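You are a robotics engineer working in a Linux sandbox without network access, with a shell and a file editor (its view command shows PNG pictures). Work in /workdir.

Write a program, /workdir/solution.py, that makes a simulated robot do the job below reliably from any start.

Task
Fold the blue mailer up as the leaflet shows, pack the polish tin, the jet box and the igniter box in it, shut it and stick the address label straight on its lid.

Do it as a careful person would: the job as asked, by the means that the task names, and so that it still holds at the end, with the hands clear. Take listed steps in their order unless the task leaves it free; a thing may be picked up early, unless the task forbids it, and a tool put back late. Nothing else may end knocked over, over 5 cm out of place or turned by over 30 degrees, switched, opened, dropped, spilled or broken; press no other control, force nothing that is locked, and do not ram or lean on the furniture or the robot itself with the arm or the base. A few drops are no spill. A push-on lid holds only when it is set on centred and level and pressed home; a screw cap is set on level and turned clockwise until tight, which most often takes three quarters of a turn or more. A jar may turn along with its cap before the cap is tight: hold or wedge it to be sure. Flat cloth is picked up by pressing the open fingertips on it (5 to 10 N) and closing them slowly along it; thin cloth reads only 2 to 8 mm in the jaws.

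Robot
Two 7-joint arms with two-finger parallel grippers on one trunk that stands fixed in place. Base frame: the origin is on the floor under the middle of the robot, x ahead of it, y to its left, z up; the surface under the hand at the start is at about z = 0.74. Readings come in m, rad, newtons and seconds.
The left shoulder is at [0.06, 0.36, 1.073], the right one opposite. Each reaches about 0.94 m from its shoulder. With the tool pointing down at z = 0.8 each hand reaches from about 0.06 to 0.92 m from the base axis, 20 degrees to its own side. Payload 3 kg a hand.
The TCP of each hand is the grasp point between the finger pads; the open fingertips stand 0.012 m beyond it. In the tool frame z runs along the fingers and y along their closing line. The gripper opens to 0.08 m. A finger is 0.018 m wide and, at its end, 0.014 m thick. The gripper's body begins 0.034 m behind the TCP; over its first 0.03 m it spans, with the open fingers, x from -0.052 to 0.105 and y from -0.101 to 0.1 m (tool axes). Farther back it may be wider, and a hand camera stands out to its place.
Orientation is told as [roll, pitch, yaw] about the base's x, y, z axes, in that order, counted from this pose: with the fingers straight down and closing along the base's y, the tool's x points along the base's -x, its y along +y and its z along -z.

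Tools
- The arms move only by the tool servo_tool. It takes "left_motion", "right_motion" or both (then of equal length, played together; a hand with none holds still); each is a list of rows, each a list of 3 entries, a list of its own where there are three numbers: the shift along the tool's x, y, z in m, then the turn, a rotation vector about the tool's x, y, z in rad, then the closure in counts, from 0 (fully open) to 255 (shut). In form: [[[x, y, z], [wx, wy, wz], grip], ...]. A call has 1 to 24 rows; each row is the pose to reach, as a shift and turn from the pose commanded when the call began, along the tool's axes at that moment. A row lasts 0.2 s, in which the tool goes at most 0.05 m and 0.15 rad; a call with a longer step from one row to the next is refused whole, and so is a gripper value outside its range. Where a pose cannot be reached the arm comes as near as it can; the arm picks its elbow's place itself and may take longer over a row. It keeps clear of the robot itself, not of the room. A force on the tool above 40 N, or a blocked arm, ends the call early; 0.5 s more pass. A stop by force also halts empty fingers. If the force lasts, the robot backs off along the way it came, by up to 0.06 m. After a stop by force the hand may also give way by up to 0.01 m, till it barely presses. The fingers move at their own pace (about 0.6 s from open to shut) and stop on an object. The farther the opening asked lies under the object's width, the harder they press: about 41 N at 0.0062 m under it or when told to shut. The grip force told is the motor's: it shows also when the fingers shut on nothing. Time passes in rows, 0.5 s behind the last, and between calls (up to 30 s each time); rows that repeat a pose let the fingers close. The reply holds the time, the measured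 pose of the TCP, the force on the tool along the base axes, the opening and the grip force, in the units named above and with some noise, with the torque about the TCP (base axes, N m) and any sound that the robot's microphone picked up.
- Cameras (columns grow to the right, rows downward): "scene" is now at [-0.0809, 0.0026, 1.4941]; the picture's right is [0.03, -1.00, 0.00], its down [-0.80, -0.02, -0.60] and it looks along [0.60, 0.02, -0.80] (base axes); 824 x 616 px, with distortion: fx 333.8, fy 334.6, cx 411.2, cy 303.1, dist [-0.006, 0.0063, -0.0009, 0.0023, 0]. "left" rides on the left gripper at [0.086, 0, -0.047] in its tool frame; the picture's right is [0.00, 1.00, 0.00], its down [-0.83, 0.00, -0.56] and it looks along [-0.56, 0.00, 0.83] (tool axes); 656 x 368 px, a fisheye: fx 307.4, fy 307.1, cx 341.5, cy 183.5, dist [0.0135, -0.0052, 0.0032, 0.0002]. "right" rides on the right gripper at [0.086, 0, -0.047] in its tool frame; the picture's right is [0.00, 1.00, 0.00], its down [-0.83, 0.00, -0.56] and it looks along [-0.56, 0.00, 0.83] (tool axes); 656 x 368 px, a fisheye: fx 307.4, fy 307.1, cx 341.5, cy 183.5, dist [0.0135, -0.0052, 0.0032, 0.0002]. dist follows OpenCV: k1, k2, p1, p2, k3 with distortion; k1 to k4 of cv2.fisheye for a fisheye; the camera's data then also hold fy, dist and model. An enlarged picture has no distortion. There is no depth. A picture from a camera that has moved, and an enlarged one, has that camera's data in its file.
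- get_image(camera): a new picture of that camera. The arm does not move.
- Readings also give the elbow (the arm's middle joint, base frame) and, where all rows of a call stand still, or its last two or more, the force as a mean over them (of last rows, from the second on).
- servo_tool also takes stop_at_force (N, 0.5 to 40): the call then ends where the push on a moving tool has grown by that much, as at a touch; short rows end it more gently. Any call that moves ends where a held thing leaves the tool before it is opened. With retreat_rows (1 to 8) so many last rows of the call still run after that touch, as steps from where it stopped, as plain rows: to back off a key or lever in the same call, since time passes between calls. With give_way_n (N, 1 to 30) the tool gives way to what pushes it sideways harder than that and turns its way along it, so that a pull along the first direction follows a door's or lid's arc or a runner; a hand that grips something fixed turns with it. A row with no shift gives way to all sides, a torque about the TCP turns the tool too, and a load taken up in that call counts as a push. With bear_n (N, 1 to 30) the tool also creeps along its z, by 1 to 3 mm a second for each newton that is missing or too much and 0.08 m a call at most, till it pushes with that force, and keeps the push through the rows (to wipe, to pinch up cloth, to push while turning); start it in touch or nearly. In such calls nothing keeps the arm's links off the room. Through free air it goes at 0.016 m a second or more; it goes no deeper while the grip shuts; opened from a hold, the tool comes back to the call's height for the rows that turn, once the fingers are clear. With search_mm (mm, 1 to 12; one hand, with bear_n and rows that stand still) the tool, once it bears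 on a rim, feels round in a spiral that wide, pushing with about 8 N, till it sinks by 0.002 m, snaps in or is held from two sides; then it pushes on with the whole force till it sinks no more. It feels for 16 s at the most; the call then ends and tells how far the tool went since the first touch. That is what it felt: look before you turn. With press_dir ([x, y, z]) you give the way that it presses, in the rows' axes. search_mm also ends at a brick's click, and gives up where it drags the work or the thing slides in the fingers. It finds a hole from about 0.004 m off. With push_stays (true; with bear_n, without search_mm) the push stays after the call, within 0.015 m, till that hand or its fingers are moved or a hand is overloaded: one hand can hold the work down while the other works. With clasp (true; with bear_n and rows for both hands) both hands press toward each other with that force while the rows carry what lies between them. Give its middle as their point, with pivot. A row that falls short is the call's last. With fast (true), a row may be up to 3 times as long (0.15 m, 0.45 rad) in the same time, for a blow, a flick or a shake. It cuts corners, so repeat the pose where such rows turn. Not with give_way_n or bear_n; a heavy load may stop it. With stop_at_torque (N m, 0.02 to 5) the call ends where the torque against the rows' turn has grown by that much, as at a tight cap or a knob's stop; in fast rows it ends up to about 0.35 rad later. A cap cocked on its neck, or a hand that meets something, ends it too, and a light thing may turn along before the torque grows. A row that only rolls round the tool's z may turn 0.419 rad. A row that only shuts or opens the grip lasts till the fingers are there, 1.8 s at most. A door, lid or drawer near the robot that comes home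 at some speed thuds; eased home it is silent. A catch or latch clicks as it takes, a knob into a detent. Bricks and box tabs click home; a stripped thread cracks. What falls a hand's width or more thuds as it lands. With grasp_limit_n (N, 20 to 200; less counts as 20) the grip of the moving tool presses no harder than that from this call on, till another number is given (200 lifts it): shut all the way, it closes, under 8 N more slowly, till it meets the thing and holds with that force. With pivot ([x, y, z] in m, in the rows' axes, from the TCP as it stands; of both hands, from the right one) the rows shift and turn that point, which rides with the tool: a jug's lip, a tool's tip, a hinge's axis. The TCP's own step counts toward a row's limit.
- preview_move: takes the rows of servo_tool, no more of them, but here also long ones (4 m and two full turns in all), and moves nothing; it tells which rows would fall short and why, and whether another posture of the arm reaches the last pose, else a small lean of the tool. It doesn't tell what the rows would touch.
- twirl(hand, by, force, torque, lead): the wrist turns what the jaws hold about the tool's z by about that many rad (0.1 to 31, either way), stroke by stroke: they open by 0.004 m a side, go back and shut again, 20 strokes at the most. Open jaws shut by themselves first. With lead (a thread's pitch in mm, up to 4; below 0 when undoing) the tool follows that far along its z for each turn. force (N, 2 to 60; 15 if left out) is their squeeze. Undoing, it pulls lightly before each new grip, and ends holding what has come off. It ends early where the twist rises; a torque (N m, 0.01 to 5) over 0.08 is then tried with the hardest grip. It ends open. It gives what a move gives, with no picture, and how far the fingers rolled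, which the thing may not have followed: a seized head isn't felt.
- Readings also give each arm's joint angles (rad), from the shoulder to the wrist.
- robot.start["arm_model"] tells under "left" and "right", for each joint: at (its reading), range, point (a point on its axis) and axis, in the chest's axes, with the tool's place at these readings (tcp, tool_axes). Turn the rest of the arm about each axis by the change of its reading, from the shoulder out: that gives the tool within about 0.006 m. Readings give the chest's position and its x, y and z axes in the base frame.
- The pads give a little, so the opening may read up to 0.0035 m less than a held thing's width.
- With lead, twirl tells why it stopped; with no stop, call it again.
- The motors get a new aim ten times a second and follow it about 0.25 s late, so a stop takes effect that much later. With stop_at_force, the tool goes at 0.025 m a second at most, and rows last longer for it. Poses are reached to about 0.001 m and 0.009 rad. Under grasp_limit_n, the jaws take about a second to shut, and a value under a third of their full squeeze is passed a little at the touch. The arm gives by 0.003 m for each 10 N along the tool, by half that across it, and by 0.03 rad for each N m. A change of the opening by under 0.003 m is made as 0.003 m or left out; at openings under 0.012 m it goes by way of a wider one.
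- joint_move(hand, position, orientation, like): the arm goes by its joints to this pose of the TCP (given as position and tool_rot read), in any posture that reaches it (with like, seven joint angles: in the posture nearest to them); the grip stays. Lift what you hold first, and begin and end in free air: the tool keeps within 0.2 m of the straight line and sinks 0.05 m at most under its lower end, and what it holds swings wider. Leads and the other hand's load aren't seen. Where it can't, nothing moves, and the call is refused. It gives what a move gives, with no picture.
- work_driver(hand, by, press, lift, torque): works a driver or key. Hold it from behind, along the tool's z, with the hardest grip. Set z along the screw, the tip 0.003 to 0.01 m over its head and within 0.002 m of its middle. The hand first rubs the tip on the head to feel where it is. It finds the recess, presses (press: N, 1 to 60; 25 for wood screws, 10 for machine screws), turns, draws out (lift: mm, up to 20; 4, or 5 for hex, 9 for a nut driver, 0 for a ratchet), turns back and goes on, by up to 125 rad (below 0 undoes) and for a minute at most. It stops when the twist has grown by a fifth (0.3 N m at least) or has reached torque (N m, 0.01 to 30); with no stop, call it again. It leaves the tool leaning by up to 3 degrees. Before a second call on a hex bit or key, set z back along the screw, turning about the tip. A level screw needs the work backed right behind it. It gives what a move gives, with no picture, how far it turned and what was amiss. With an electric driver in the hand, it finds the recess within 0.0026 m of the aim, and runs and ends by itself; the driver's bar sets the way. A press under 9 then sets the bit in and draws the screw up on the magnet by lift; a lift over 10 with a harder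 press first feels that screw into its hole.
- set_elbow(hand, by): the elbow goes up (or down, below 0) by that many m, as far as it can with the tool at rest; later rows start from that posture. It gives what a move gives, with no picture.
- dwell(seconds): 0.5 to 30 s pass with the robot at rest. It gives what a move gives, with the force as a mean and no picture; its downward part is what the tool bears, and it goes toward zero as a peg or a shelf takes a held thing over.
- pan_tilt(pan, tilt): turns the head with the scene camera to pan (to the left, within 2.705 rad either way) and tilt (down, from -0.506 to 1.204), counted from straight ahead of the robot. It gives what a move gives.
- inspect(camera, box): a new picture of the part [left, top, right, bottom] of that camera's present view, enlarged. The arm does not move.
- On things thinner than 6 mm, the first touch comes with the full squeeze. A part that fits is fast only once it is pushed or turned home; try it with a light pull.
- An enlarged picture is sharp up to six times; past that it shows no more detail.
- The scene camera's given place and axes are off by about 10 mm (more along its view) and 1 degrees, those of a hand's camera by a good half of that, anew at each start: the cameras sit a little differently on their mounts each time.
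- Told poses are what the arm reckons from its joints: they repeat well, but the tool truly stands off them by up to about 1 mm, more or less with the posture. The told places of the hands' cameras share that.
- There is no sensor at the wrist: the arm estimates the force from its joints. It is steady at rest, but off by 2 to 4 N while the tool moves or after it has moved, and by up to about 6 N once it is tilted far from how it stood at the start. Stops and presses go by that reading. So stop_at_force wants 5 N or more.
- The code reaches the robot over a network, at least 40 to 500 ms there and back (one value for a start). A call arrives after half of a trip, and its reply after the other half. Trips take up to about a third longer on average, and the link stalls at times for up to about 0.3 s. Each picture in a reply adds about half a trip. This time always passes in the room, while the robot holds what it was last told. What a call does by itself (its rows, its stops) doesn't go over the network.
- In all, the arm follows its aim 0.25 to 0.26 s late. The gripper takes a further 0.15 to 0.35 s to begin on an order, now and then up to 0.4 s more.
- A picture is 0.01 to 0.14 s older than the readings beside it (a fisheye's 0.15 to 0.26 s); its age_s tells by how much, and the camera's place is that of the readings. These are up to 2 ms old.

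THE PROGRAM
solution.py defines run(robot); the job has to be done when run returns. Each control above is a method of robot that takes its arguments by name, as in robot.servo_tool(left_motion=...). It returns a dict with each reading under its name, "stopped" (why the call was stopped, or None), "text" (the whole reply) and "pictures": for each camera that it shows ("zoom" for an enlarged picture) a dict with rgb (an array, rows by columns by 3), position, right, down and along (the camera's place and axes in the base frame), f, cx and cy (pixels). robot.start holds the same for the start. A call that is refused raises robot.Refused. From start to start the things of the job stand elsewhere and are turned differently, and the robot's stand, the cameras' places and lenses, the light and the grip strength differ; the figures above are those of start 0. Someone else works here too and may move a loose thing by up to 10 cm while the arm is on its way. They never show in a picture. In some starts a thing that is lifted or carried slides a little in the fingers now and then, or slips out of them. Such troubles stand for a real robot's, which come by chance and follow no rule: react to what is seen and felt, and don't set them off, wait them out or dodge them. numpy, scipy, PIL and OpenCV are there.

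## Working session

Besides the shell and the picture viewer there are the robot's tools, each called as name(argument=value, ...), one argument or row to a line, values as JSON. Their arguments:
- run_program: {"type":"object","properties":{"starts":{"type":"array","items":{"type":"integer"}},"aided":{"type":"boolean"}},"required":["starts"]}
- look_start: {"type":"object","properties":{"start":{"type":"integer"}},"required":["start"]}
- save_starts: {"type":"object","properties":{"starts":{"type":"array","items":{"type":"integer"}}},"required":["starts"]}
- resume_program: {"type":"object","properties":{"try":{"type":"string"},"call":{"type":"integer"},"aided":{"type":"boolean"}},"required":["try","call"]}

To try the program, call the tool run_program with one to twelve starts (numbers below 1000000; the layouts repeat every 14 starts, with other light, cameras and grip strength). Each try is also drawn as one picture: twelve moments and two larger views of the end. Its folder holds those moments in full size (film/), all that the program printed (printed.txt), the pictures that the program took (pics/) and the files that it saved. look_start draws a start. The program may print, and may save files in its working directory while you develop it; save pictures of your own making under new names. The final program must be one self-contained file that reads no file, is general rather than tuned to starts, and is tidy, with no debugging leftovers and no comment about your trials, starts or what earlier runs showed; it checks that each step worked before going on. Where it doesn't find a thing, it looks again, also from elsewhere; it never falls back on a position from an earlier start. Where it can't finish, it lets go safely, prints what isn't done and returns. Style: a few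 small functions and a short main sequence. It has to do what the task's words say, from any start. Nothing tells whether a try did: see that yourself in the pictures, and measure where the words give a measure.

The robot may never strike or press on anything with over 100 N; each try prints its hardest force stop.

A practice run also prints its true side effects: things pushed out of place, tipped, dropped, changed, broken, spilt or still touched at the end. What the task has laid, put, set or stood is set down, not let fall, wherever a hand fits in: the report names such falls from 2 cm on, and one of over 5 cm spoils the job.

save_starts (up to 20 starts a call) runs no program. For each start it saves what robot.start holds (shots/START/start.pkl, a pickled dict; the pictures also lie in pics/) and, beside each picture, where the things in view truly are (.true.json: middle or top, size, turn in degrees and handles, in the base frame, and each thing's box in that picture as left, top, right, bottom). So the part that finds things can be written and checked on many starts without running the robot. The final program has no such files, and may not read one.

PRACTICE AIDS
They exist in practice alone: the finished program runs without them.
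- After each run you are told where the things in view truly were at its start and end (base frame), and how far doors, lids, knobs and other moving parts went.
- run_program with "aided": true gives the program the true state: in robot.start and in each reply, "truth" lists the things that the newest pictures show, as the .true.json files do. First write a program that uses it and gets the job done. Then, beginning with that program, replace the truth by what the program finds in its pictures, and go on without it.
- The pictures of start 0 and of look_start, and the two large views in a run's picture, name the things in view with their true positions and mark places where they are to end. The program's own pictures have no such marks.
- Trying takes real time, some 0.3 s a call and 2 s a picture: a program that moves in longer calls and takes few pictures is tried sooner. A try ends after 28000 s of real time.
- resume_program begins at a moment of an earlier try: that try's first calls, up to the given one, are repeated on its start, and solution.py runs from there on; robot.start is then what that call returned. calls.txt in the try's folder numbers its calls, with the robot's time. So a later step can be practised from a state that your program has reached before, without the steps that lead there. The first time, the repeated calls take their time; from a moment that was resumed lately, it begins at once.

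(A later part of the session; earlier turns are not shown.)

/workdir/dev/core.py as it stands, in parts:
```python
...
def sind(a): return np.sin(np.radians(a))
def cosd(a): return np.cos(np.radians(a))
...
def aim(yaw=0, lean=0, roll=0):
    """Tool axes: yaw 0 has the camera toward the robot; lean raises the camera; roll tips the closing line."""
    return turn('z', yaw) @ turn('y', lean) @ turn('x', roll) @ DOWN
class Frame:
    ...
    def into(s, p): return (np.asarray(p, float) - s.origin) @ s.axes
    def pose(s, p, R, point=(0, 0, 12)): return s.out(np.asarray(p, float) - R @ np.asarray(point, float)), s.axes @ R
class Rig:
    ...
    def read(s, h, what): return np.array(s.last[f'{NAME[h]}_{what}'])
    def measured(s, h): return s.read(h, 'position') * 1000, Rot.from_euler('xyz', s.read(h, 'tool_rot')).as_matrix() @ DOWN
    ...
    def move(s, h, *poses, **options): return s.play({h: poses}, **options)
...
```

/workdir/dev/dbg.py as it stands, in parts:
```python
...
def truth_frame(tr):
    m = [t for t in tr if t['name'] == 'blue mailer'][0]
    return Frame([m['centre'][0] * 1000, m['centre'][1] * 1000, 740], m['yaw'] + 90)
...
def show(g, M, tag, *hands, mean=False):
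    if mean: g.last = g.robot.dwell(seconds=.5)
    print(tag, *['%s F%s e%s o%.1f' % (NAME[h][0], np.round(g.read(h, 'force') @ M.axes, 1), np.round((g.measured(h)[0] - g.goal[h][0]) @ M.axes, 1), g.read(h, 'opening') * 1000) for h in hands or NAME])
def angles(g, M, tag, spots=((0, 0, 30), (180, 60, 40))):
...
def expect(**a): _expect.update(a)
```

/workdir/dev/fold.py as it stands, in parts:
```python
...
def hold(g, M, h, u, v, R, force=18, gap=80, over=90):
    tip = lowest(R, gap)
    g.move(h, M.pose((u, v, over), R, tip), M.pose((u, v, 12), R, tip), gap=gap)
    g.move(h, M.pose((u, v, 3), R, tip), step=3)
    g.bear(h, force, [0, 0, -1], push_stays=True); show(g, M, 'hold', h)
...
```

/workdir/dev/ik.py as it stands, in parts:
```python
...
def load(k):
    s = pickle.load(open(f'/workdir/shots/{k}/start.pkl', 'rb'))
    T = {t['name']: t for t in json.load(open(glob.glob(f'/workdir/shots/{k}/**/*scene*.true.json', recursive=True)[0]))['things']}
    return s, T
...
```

resume_program(
  try="031_start0",
  call=2,
  aided=true,
)

```text
start 0: the program ran to its end; ended at 33 s after 29 calls; force stops 0; side effects: kit box is still touched; kit box back is still touched; picture: runs/044_start0/film.png
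truly, at the start (base frame, m): blue mailer middle [0.424, 0.026, 0.741], turned -85.0 degrees; polish tin middle [0.383, 0.353, 0.757], turned -48.0 degrees; blue mailer inside top [0.428, 0.027, 0.743], turned -85.0 degrees; jet box middle [0.42, 0.427, 0.757], turned 4.0 degrees; igniter box middle [0.484, 0.385, 0.757], turned -91.0 degrees; address label middle [0.516, -0.352, 0.815], turned -70.0 degrees; spares board middle [0.492, 0.386, 0.744], turned -87.0 degrees; blue mailer back wall middle [0.517, 0.034, 0.741], turned to -0.0 degrees (shut 90.0, open 0.0); blue mailer right back ear middle [0.526, -0.088, 0.741], turned to 0.0 degrees (shut 90.0, open 0.0); blue mailer right outer wall middle [0.435, -0.103, 0.741], turned to 0.0 degrees (shut 90.0, open 0.0); blue mailer right wall top middle [0.438, -0.138, 0.741], turned to 0.0 degrees (shut 90.0, open 0.0); blue mailer right lid wing middle [0.618, -0.069, 0.741], turned to 0.0 degrees (shut 90.0, open 0.0); blue mailer lid middle [0.608, 0.041, 0.741], turned to -0.0 degrees (shut 90.0, open 0.0); blue mailer right inner wall middle [0.44, -0.172, 0.741], turned to 0.0 degrees (shut 90.0, open 0.0); blue mailer front wall middle [0.332, 0.019, 0.741], turned to 0.0 degrees (shut 90.0, open 0.0); blue mailer right front ear middle [0.343, -0.103, 0.741], turned to -0.0 degrees (shut 90.0, open 0.0)
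truly, at the end (base frame, m): blue mailer middle [0.428, 0.026, 0.741], turned -85.0 degrees; polish tin middle [0.383, 0.353, 0.757], turned -48.0 degrees; blue mailer inside top [0.432, 0.026, 0.743], turned -85.0 degrees; jet box middle [0.42, 0.427, 0.757], turned 4.0 degrees; igniter box middle [0.484, 0.385, 0.757], turned -91.0 degrees; address label middle [0.516, -0.352, 0.815], turned -70.0 degrees; blue mailer front wall middle [0.335, 0.017, 0.742], turned to 0.0 degrees (shut 90.0, open 0.0); blue mailer left back ear middle [0.507, 0.156, 0.742], turned to 0.1 degrees (shut 90.0, open 0.0); blue mailer left outer wall middle [0.415, 0.155, 0.741], turned to 0.0 degrees (shut 90.0, open 0.0); blue mailer back wall middle [0.52, 0.035, 0.741], turned to -0.0 degrees (shut 90.0, open 0.0); blue mailer right front ear middle [0.348, -0.105, 0.742], turned to -0.0 degrees (shut 90.0, open 0.0); blue mailer left wall top middle [0.412, 0.19, 0.742], turned to -0.0 degrees (shut 90.0, open 0.0); blue mailer left inner wall middle [0.409, 0.224, 0.742], turned to -0.0 degrees (shut 90.0, open 0.0); blue mailer left lid wing middle [0.602, 0.153, 0.742], turned to 0.1 degrees (shut 90.0, open 0.0); blue mailer right outer wall middle [0.44, -0.103, 0.742], turned to 0.0 degrees (shut 90.0, open 0.0); blue mailer lid middle [0.611, 0.043, 0.741], turned to 0.0 degrees (shut 90.0, open 0.0)
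truly, parts that move: blue mailer back wall turns from 90 (shut) to 0 (open) degrees: -0 at the start, -0 to -0 on the way, -0 at the end; blue mailer right back ear turns from 90 (shut) to 0 (open) degrees: 0 at the start, 0 to 0 on the way, 0 at the end; blue mailer right outer wall turns from 90 (shut) to 0 (open) degrees: 0 at the start, 0 to 0 on the way, 0 at the end; blue mailer right wall top turns from 90 (shut) to 0 (open) degrees: 0 at the start, 0 to 0 on the way, 0 at the end; blue mailer right lid wing turns from 90 (shut) to 0 (open) degrees: 0 at the start, 0 to 0 on the way, 0 at the end; blue mailer lid turns from 90 (shut) to 0 (open) degrees: -0 at the start, -0 to -0 on the way, 0 at the end; blue mailer right inner wall turns from 90 (shut) to 0 (open) degrees: 0 at the start, 0 to 0 on the way, 0 at the end; blue mailer front wall turns from 90 (shut) to 0 (open) degrees: 0 at the start, 0 to 12.2 on the way, 0 at the end
== stage 1 at t 3.7
hold l F[-5.4  1.3 21.5] e[0. 0. 0.] o79.7
down 80 4 r F[-8.9 -2.6  9.1] e[-2.3  0.7  4.3] o80.0
  tip [-122.5  -27.2    0.8] [ 2. -0.  1.] y0 t0
10 r F[-8.4 -1.8 -2.6] e[-2.2 -0.2 -0.1] o80.0
  tip [-120.6  -28.3    9. ] [ 3. -0.  2.] y0 t0 FW=7.6
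16 r F[-9.  -3.1 -3. ] e[-2.7 -0.7 -1. ] o80.0
  tip [-119.3  -28.8   14.2] [ 3. -0.  2.] y0 t0 FW=12.2
22 r F[ 0.6 -0.5 -0.1] e[0.4 0.2 1.1] o80.0
  tip [-114.2  -27.6   22.1] [ 4. -0.  1.] y0 t0
28 r F[-0.6  0.4 -0.9] e[0.9 0.5 1.4] o80.0
  tip [-111.1  -27.3   28.4] [ 4. -0.  1.] y0 t0
34 r F[-0.4 -0.6 -0.4] e[0.7 0.3 1.1] o80.0
  tip [-107.8  -27.6   34.1] [ 4. -0.  1.] y0 t0
40 r F[ 0.1 -0.5 -1.5] e[0.9 0.9 1.3] o80.0
  tip [-103.2  -27.    40.3] [ 4. -0.  1.] y0 t0
46 r F[-0.4  0.  -0.1] e[ 0.5 -0.1  1.7] o80.0
  tip [-97.9 -27.9  46.7] [ 4. -0.  1.] y0 t0
52 r F[-0.8  0.1 -1. ] e[ 0.9 -0.   0.9] o80.0
  tip [-89.9 -27.8  51.9] [ 4. -0.  1.] y0 t0
rest r F[ 0.  -0.6  1.9] e[0.3 0.8 0.7] o80.0
  tip [-131.7  -27.    30.7] [ 4. -0.  1.] y0 t0
```

```bash
cd /workdir; ls; cat dev/core.py
```

```text
__pycache__
a.png
all.png
b.png
dev
geo0.py
mk
mont
pics
pr
rect.py
runs
shots
solution.py
start0
import numpy as np, cv2
from scipy.spatial.transform import Rotation as Rot
LEFT, RIGHT = 1, -1
NAME = {LEFT: 'left', RIGHT: 'right'}
DOWN = np.diag([-1., 1., -1.])
def sind(a): return np.sin(np.radians(a))
def cosd(a): return np.cos(np.radians(a))
def turn(axis, degrees): return Rot.from_euler(axis, degrees, degrees=True).as_matrix()
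def aim(yaw=0, lean=0, roll=0):
    """Tool axes: yaw 0 has the camera toward the robot; lean raises the camera; roll tips the closing line."""
    return turn('z', yaw) @ turn('y', lean) @ turn('x', roll) @ DOWN
class Frame:
    def __init__(s, origin, yaw): s.origin, s.yaw, s.axes = np.array(origin, float), yaw, turn('z', yaw)
    def out(s, p): return s.origin + np.asarray(p, float) @ s.axes.T
    def into(s, p): return (np.asarray(p, float) - s.origin) @ s.axes
    def pose(s, p, R, point=(0, 0, 12)): return s.out(np.asarray(p, float) - R @ np.asarray(point, float)), s.axes @ R
class Rig:
    def __init__(s, robot):
        s.robot, s.last = robot, robot.start
        s.goal = {h: s.measured(h) for h in NAME}
        s.gap = {h: s.read(h, 'opening') * 1000 for h in NAME}
        s.gap = {h: 80 if g > 77 else 0 if g < 1.5 else g for h, g in s.gap.items()}
    def read(s, h, what): return np.array(s.last[f'{NAME[h]}_{what}'])
    def measured(s, h): return s.read(h, 'position') * 1000, Rot.from_euler('xyz', s.read(h, 'tool_rot')).as_matrix() @ DOWN
    def rows(s, h, poses):
        p0, R0 = s.goal[h]
        return [[(R0.T @ (p - p0) / 1000).tolist(), Rot.from_matrix(R0.T @ R).as_rotvec().tolist(), float(255 * (1 - gap / 80))] for p, R, gap in poses]
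    def play(s, paths, step=40, gap=None, **options):
        dense = {h: [] for h in paths}
        if gap is not None: s.gap.update({h: gap for h in paths})
        for i in range(len(next(iter(paths.values())))):
            legs = {h: (path[i - 1] if i else s.goal[h], path[i]) for h, path in paths.items()}
            spin = {h: Rot.from_matrix(a[1].T @ b[1]).as_rotvec() for h, (a, b) in legs.items()}
            n = int(np.ceil(max(max(np.linalg.norm(b[0] - a[0]) / step, np.linalg.norm(spin[h]) / .14, .01) for h, (a, b) in legs.items()) - 1e-3))
            for h, (a, b) in legs.items():
                if len(b) > 2: s.gap[h] = b[2]
                dense[h] += [(a[0] + (b[0] - a[0]) * k / n, a[1] @ Rot.from_rotvec(spin[h] * k / n).as_matrix(), s.gap[h]) for k in range(1, n + 1)]
        for i in range(0, len(next(iter(dense.values()))), 24):
            s.last = s.robot.servo_tool(**{NAME[h] + '_motion': s.rows(h, dense[h][i:i + 24]) for h in paths}, **options)
            more = [m for m in s.last['text'].split('head pan')[-1].split('\n')[1:] if 'stops so far' not in m]
            if more and not s.last['stopped']: print('NOTE', ' | '.join(more)[:300])
            if s.last['stopped']:
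                if 'as was asked' not in s.last['stopped']: print('STOPPED', s.last['stopped'][:150])
                s.goal = {h: s.measured(h) for h in NAME}
                return False
            for h in paths:
                s.goal[h] = dense[h][i:i + 24][-1][:2]
                e = np.linalg.norm(s.measured(h)[0] - s.goal[h][0]); a = Rot.from_matrix(s.measured(h)[1].T @ s.goal[h][1]).magnitude()
                if 'bear_n' in options: s.goal[h] = s.measured(h)
                elif e > 13 or a > .05: print('OFF', NAME[h], round(e, 1), round(a, 3))
        return True
    def move(s, h, *poses, **options): return s.play({h: poses}, **options)
    def shift(s, h, d, **options): return s.move(h, (s.goal[h][0] + d, s.goal[h][1]), **options)
    def jaws(s, h, gap, **options): return s.move(h, s.goal[h], gap=gap, **options)
    def bear(s, h, force, way, rises=(0,) * 8, **options):
        p, R = s.goal[h]
        return s.move(h, *[(p + [0, 0, z], R) for z in rises], bear_n=force, press_dir=(R.T @ way).tolist(), **options)
    def let_off(s, h, d):
        s.shift(h, d); s.goal[h] = s.measured(h)
```

```bash
cd /workdir; cat dev/dbg.py; cat dev/fold.py; cat dev/m.py; cat mk mont pr
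```

```text
def project(pic, P):
    d = np.array(P, float) / 1000 - pic['position']
    x, y, z = d @ pic['right'], d @ pic['down'], d @ pic['along']
    if pic.get('model') == 'fisheye':
        r = np.hypot(x, y) + 1e-12; t = np.arctan2(r, z); k = pic['dist']
        t = t * (1 + k[0] * t**2 + k[1] * t**4 + k[2] * t**6 + k[3] * t**8); a, b = x / r * t, y / r * t
    else:
        a, b = x / z, y / z
        if pic.get('model') == 'radial':
            k = pic['dist']; q = a * a + b * b; g = 1 + k[0] * q + k[1] * q * q + k[4] * q**3
            a, b = a * g + 2 * k[2] * a * b + k[3] * (q + 2 * a * a), b * g + k[2] * (q + 2 * b * b) + 2 * k[3] * a * b
    return np.stack([pic['f'] * a + pic['cx'], pic.get('fy', pic['f']) * b + pic['cy']], -1)
_sc = {}
def truth_frame(tr):
    m = [t for t in tr if t['name'] == 'blue mailer'][0]
    return Frame([m['centre'][0] * 1000, m['centre'][1] * 1000, 740], m['yaw'] + 90)
def report(tag, r):
    out = []
    for t in r.get('truth') or []:
        if 'moves' in t and abs(t['now']) > .7: out.append('%s=%.0f' % (''.join(w[0] for w in t['name'].split()[2:]).upper() if len(t['name'].split()) > 3 else 'lid', t['now']))
        elif t['name'] == 'blue mailer': out.insert(0, '%s y%.0f t%.0f' % (t['centre'], t['yaw'] + 90, t['tilt']))
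    print(tag, ' '.join(out))
def peek(g, M, tag, at=(0, 0, 30), half=230):
    if 'p' not in _sc: _sc['p'] = g.robot.start.get('pictures', {}).get('scene') or g.robot.get_image(camera='scene')['pictures']['scene']
    pic = _sc['p']; P = M.out(at); c = project(pic, P); w = half * pic['f'] / np.linalg.norm(P - np.array(pic['position']) * 1000)
    r = g.robot.inspect(camera='scene', box=[int(c[0] - w), int(c[1] - .75 * w), int(c[0] + w), int(c[1] + .75 * w)]); report(tag, r); return r
def show(g, M, tag, *hands, mean=False):
    if mean: g.last = g.robot.dwell(seconds=.5)
    print(tag, *['%s F%s e%s o%.1f' % (NAME[h][0], np.round(g.read(h, 'force') @ M.axes, 1), np.round((g.measured(h)[0] - g.goal[h][0]) @ M.axes, 1), g.read(h, 'opening') * 1000) for h in hands or NAME])
def angles(g, M, tag, spots=((0, 0, 30), (180, 60, 40))):
    if 'p' not in _sc: _sc['p'] = g.robot.start.get('pictures', {}).get('scene') or g.robot.get_image(camera='scene')['pictures']['scene']
    T = {}
    for at in spots:
        c = project(_sc['p'], M.out(at)); r = g.robot.inspect(camera='scene', box=[int(c[0] - 48), int(c[1] - 36), int(c[0] + 48), int(c[1] + 36)])
        T.update({t['name']: t for t in r['truth']})
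    short = lambda n: ''.join(w[0] for w in n.split()[2:]).upper() if len(n.split()) > 3 else 'lid'
    m = T.get('blue mailer')
    print(tag, '%s y%.0f t%.0f' % (M.into(np.array(m['centre']) * 1000).round(), m['yaw'] + 90 - M.yaw, m['tilt']) if m else '', *['%s=%.1f' % (short(n), t['now']) for n, t in sorted(T.items()) if 'moves' in t and abs(t['now']) > .5])
    return T
_expect = {}
def expect(**a): _expect.update(a)
def lowest(R, gap=0):
    """The point of the fingertips that meets a level surface first, in tool axes."""
    dip = np.round(R[2, :2], 2)
    return np.array([-9 * np.sign(dip[0]), -(gap / 2 + 14) * np.sign(dip[1]), 12])
def home(g, h):
    g.move(h, (np.array([450., h * 300, 1040]), aim(-h * 20)))
def rise(g, h, z=1010):
    p, R = g.goal[h]
    if p[2] < z: g.move(h, (np.array([p[0], p[1], z]), R))
def hold(g, M, h, u, v, R, force=18, gap=80, over=90):
    tip = lowest(R, gap)
    g.move(h, M.pose((u, v, over), R, tip), M.pose((u, v, 12), R, tip), gap=gap)
    g.move(h, M.pose((u, v, 3), R, tip), step=3)
    g.bear(h, force, [0, 0, -1], push_stays=True); show(g, M, 'hold', h)
def raise_front(g, M, A):
    B, v = -A, A * 28
    g.move(A, M.pose((-135, v, 120), aim(-90 * A), (0, -A * 40, 12)), M.pose((-135, v, 12), aim(-90 * A), (0, -A * 40, 12)))
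    hold(g, M, B, 55, B * 80, aim(-90 * B, -22), force=20); expect(FW=None)
    for gap, y, roll, pen in ((80, -A * 40, 2.5, 4),):
        def at(u, z): return (*M.pose((u, v, z), turn('y', -roll) @ aim(-90 * A), (0, y, 12)), gap)
        tip = lambda: M.into(g.measured(A)[0] + g.measured(A)[1] @ [0, y, 12])
        def look(tag): show(g, M, tag, A); return angles(g, M, '  tip %s' % tip().round(1), [(-90, -A * 60, 0)])
        g.move(A, at(-130, 9)); g.move(A, at(-130, 4)); z0 = 4 - tip()[2]; u0 = -130 - tip()[0]
        g.move(A, at(-130, z0 + 1.3))
        def arc(z): return at(u0 - 61.5 - np.sqrt(62.5 ** 2 - z * z) + pen + .1 * np.clip(z, 0, 15), z + z0)
        g.move(A, arc(1.3), step=1); g.move(A, arc(-3), step=1.5); look('down %s %s' % (gap, pen))
        for zs in ((0, 1, 2, 3, 4, 5, 6, 8, 10), (12, 14, 16), (18, 20, 22), (24, 26, 28), (31, 34), (37, 40), (43, 46), (49, 52)):
            g.move(A, *[arc(z) for z in zs]); look(zs[-1])
        g.move(A, at(-115, 50), at(-132, 30), step=6); M = truth_frame(look('rest').values())
FROM = 1
def run(robot):
    g = Rig(robot); M = truth_frame(robot.start.get('truth') or robot.get_image(camera='scene')['truth']); A = LEFT if M.origin[1] < -30 else RIGHT
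    stages = [lambda: (home(g, RIGHT), home(g, LEFT)), lambda: raise_front(g, M, A)]
    for i, stage in enumerate(stages):
        if i >= FROM or 'DRY' in globals(): print('== stage', i, 'at t', g.last['t']); stage()
#!/bin/bash
cat dev/core.py dev/dbg.py "$@" > solution.py; python3 -m py_compile solution.py
#!/usr/bin/env python3
"""mont RUNDIR|last [pattern] [cols] [width] [first] [count] -> a.png"""
import sys,glob,os
from PIL import Image,ImageDraw
a=sys.argv[1:]+[None]*6
d=sorted(glob.glob('runs/*'))[-1] if a[0] in(None,'last') else (glob.glob(f'runs/{a[0]}*') or [a[0]])[0]
fs=sorted(glob.glob(f"{d}/{a[1] or 'pics/*zoom.png'}"))
cols=int(a[2] or 3); w=int(a[3] or 600)
if a[4] and ',' in a[4]: fs=[fs[int(i)] for i in a[4].split(',') if i]
else: fs=fs[int(a[4] or 0):][:int(a[5] or 99)]
ims=[Image.open(f).convert('RGB') for f in fs]; ims=[i.resize((w,int(i.height*w/i.width)),Image.LANCZOS) for i in ims]
h=max(i.height for i in ims); W=Image.new('RGB',(cols*w,-(-len(ims)//cols)*h))
for k,(i,f) in enumerate(zip(ims,fs)):
    i=i.point(lambda v:int(255*(v/255)**.75)); ImageDraw.Draw(i).text((3,3),os.path.basename(f),fill='yellow'); W.paste(i,(k%cols*w,k//cols*h))
W.save('a.png'); print(d,len(fs),W.size)
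#!/bin/bash
d=$(ls -d runs/* | tail -1); [ -n "$1" ] && d=$(ls -d runs/$1*); cat $d/printed.txt | cut -c1-260
```

View /workdir/start0/pics/000_scene.png

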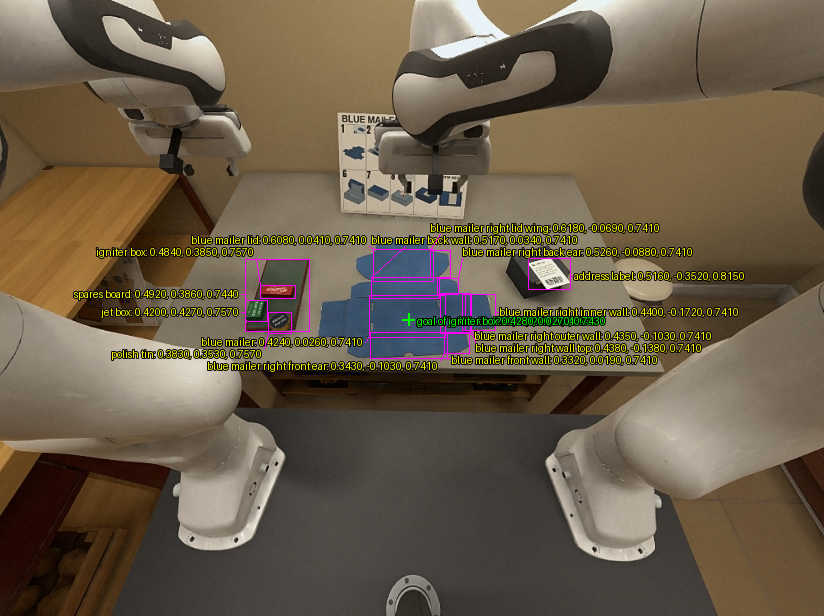

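```bash
cd /workdir; python3 - <<'E'
s=open('dev/fold.py').read()
s=s[:s.index('def raise_front')]+'''def tip_at(g, M, h, point): return M.into(g.measured(h)[0] + g.measured(h)[1] @ point)
def raise_front(g, M, A):
    B, v = -A, A * 28
    R, pt = aim(-90 * A), np.array([0, A * 14, 12])
    g.move(A, M.pose((-133, v, 120), R, pt), M.pose((-133, v, 12), R, pt), gap=0)
    hold(g, M, B, 55, B * 80, aim(-90 * B, -22), force=20); expect(FW=None)
    for pen, top in ((7, 45), (9, 45)):
        g.move(A, M.pose((-130, v, 9), R, pt)); g.move(A, M.pose((-130, v, 4), R, pt)); fix = np.array([-130, v, 4]) - tip_at(g, M, A, pt)
        def at(u, z): return M.pose(np.array([u, v, z]) + fix, R, pt)
        def look(tag): show(g, M, tag); return angles(g, M, '  tip %s' % tip_at(g, M, A, pt).round(1), [(-90, -A * 60, 0)])
        L = 62.5 - pen
        g.move(A, at(-130, 1.3)); g.move(A, at(-61.5 - L, 1.3), step=1); show(g, M, 'in'); g.move(A, at(-61.5 - L, -3), step=1.5); show(g, M, 'down')
        g.move(A, *[at(-61.5 - L * cosd(a), L * sind(a) + min(a, 10) * .15) for a in np.arange(0, top + 1, 3)]); look('up')
        g.move(A, at(-125, 50), at(-135, 30), step=8); T = look('rest'); M = truth_frame(T.values())
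        if T['blue mailer front wall']['now'] > 8: break
'''
open('dev/fold.py','w').write(s)
E
./mk dev/fold.py dev/m.py; python3 dev/dry.py 0 2>&1 | tail -8; python3 -c "
import json
for t in json.load(open('shots/0/pics/000_scene.true.json'))['things']: print(t['name'], {k:v for k,v in t.items() if k in('moves','now','range')})" | head -30
```

```text
<lambda>:133>raise_front:119 r joint 0.24 j4 in 0
calls, rows (20, 134)
blue mailer {}
polish tin {}
blue mailer inside {}
jet box {}
igniter box {}
address label {}
spares board {}
blue mailer back wall {'moves': 'turns', 'now': -0.0}
blue mailer right back ear {'moves': 'turns', 'now': 0.0}
blue mailer right outer wall {'moves': 'turns', 'now': 0.0}
blue mailer right wall top {'moves': 'turns', 'now': 0.0}
blue mailer right lid wing {'moves': 'turns', 'now': 0.0}
blue mailer lid {'moves': 'turns', 'now': -0.0}
blue mailer right inner wall {'moves': 'turns', 'now': 0.0}
blue mailer front wall {'moves': 'turns', 'now': 0.0}
blue mailer right front ear {'moves': 'turns', 'now': -0.0}
```

resume_program(
  try="031_start0",
  call=2,
  aided=true,
)

```text
start 0: the program ran to its end; ended at 26 s after 14 calls; force stops 0; side effects: kit box is still touched; kit box back is still touched; picture: runs/045_start0/film.png
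truly, at the start (base frame, m): blue mailer middle [0.424, 0.026, 0.741], turned -85.0 degrees; polish tin middle [0.383, 0.353, 0.757], turned -48.0 degrees; blue mailer inside top [0.428, 0.027, 0.743], turned -85.0 degrees; jet box middle [0.42, 0.427, 0.757], turned 4.0 degrees; igniter box middle [0.484, 0.385, 0.757], turned -91.0 degrees; address label middle [0.516, -0.352, 0.815], turned -70.0 degrees; spares board middle [0.492, 0.386, 0.744], turned -87.0 degrees; blue mailer back wall middle [0.517, 0.034, 0.741], turned to -0.0 degrees (shut 90.0, open 0.0); blue mailer right back ear middle [0.526, -0.088, 0.741], turned to 0.0 degrees (shut 90.0, open 0.0); blue mailer right outer wall middle [0.435, -0.103, 0.741], turned to 0.0 degrees (shut 90.0, open 0.0); blue mailer right wall top middle [0.438, -0.138, 0.741], turned to 0.0 degrees (shut 90.0, open 0.0); blue mailer right lid wing middle [0.618, -0.069, 0.741], turned to 0.0 degrees (shut 90.0, open 0.0); blue mailer lid middle [0.608, 0.041, 0.741], turned to -0.0 degrees (shut 90.0, open 0.0); blue mailer right inner wall middle [0.44, -0.172, 0.741], turned to 0.0 degrees (shut 90.0, open 0.0); blue mailer front wall middle [0.332, 0.019, 0.741], turned to 0.0 degrees (shut 90.0, open 0.0); blue mailer right front ear middle [0.343, -0.103, 0.741], turned to -0.0 degrees (shut 90.0, open 0.0)
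truly, at the end (base frame, m): blue mailer middle [0.428, 0.026, 0.741], turned -85.0 degrees; polish tin middle [0.383, 0.353, 0.757], turned -48.0 degrees; blue mailer inside top [0.432, 0.027, 0.743], turned -85.0 degrees; jet box middle [0.42, 0.427, 0.757], turned 4.0 degrees; igniter box middle [0.484, 0.385, 0.757], turned -91.0 degrees; address label middle [0.516, -0.352, 0.815], turned -70.0 degrees; blue mailer left back ear middle [0.508, 0.157, 0.742], turned to 0.1 degrees (shut 90.0, open 0.0); blue mailer front wall middle [0.337, 0.018, 0.749], turned to 14.8 degrees (shut 90.0, open 0.0); blue mailer left outer wall middle [0.416, 0.156, 0.742], turned to 0.0 degrees (shut 90.0, open 0.0); blue mailer back wall middle [0.521, 0.035, 0.741], turned to -0.0 degrees (shut 90.0, open 0.0); blue mailer left wall top middle [0.412, 0.19, 0.742], turned to -0.0 degrees (shut 90.0, open 0.0); blue mailer right front ear middle [0.35, -0.104, 0.749], turned to 0.0 degrees (shut 90.0, open 0.0); blue mailer left inner wall middle [0.409, 0.225, 0.742], turned to -0.0 degrees (shut 90.0, open 0.0); blue mailer left lid wing middle [0.602, 0.154, 0.742], turned to 0.1 degrees (shut 90.0, open 0.0); blue mailer lid middle [0.612, 0.044, 0.742], turned to 0.0 degrees (shut 90.0, open 0.0); blue mailer left front ear middle [0.326, 0.139, 0.749], turned to 0.0 degrees (shut 90.0, open 0.0)
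truly, parts that move: blue mailer back wall turns from 90 (shut) to 0 (open) degrees: -0 at the start, -0 to -0 on the way, -0 at the end; blue mailer right back ear turns from 90 (shut) to 0 (open) degrees: 0 at the start, 0 to 0 on the way, 0 at the end; blue mailer right outer wall turns from 90 (shut) to 0 (open) degrees: 0 at the start, 0 to 0 on the way, 0 at the end; blue mailer right wall top turns from 90 (shut) to 0 (open) degrees: 0 at the start, 0 to 0 on the way, 0 at the end; blue mailer right lid wing turns from 90 (shut) to 0 (open) degrees: 0 at the start, 0 to 0 on the way, 0 at the end; blue mailer lid turns from 90 (shut) to 0 (open) degrees: -0 at the start, -0 to -0 on the way, 0 at the end; blue mailer right inner wall turns from 90 (shut) to 0 (open) degrees: 0 at the start, 0 to 0 on the way, 0 at the end; blue mailer front wall turns from 90 (shut) to 0 (open) degrees: 0 at the start, 0 to 39.8 on the way, 14.8 at the end
== stage 1 at t 3.7
hold l F[-5.6  0.6 19.3] e[0. 0. 0.] o80.0
in l F[-3.1 -0.  19.9] e[1.3 0.3 0. ] o80.0 r F[-10.3  -1.2   2.6] e[-3.  -0.3  0.9] o0.0
down l F[-2.7  0.1 19.7] e[1.4 0.3 0. ] o80.0 r F[-13.9  -3.   12.7] e[-2.8 -0.3  4.7] o0.0
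up l F[-0.5 -0.3 18.8] e[2.5 0.5 0. ] o80.0 r F[-12.2  -3.6   2.9] e[-3.2 -0.9  0.9] o0.0
  tip [-104.3  -30.    40.4] [ 4. -0.  1.] y0 t0 FW=39.8
rest l F[-1.  -1.  19.6] e[2.5 0.5 0. ] o80.0 r F[1.  0.4 1.2] e[0.8 0.8 1.7] o0.0
  tip [-134.5  -28.2   30.5] [ 4. -0.  1.] y0 t0 FW=14.8
```

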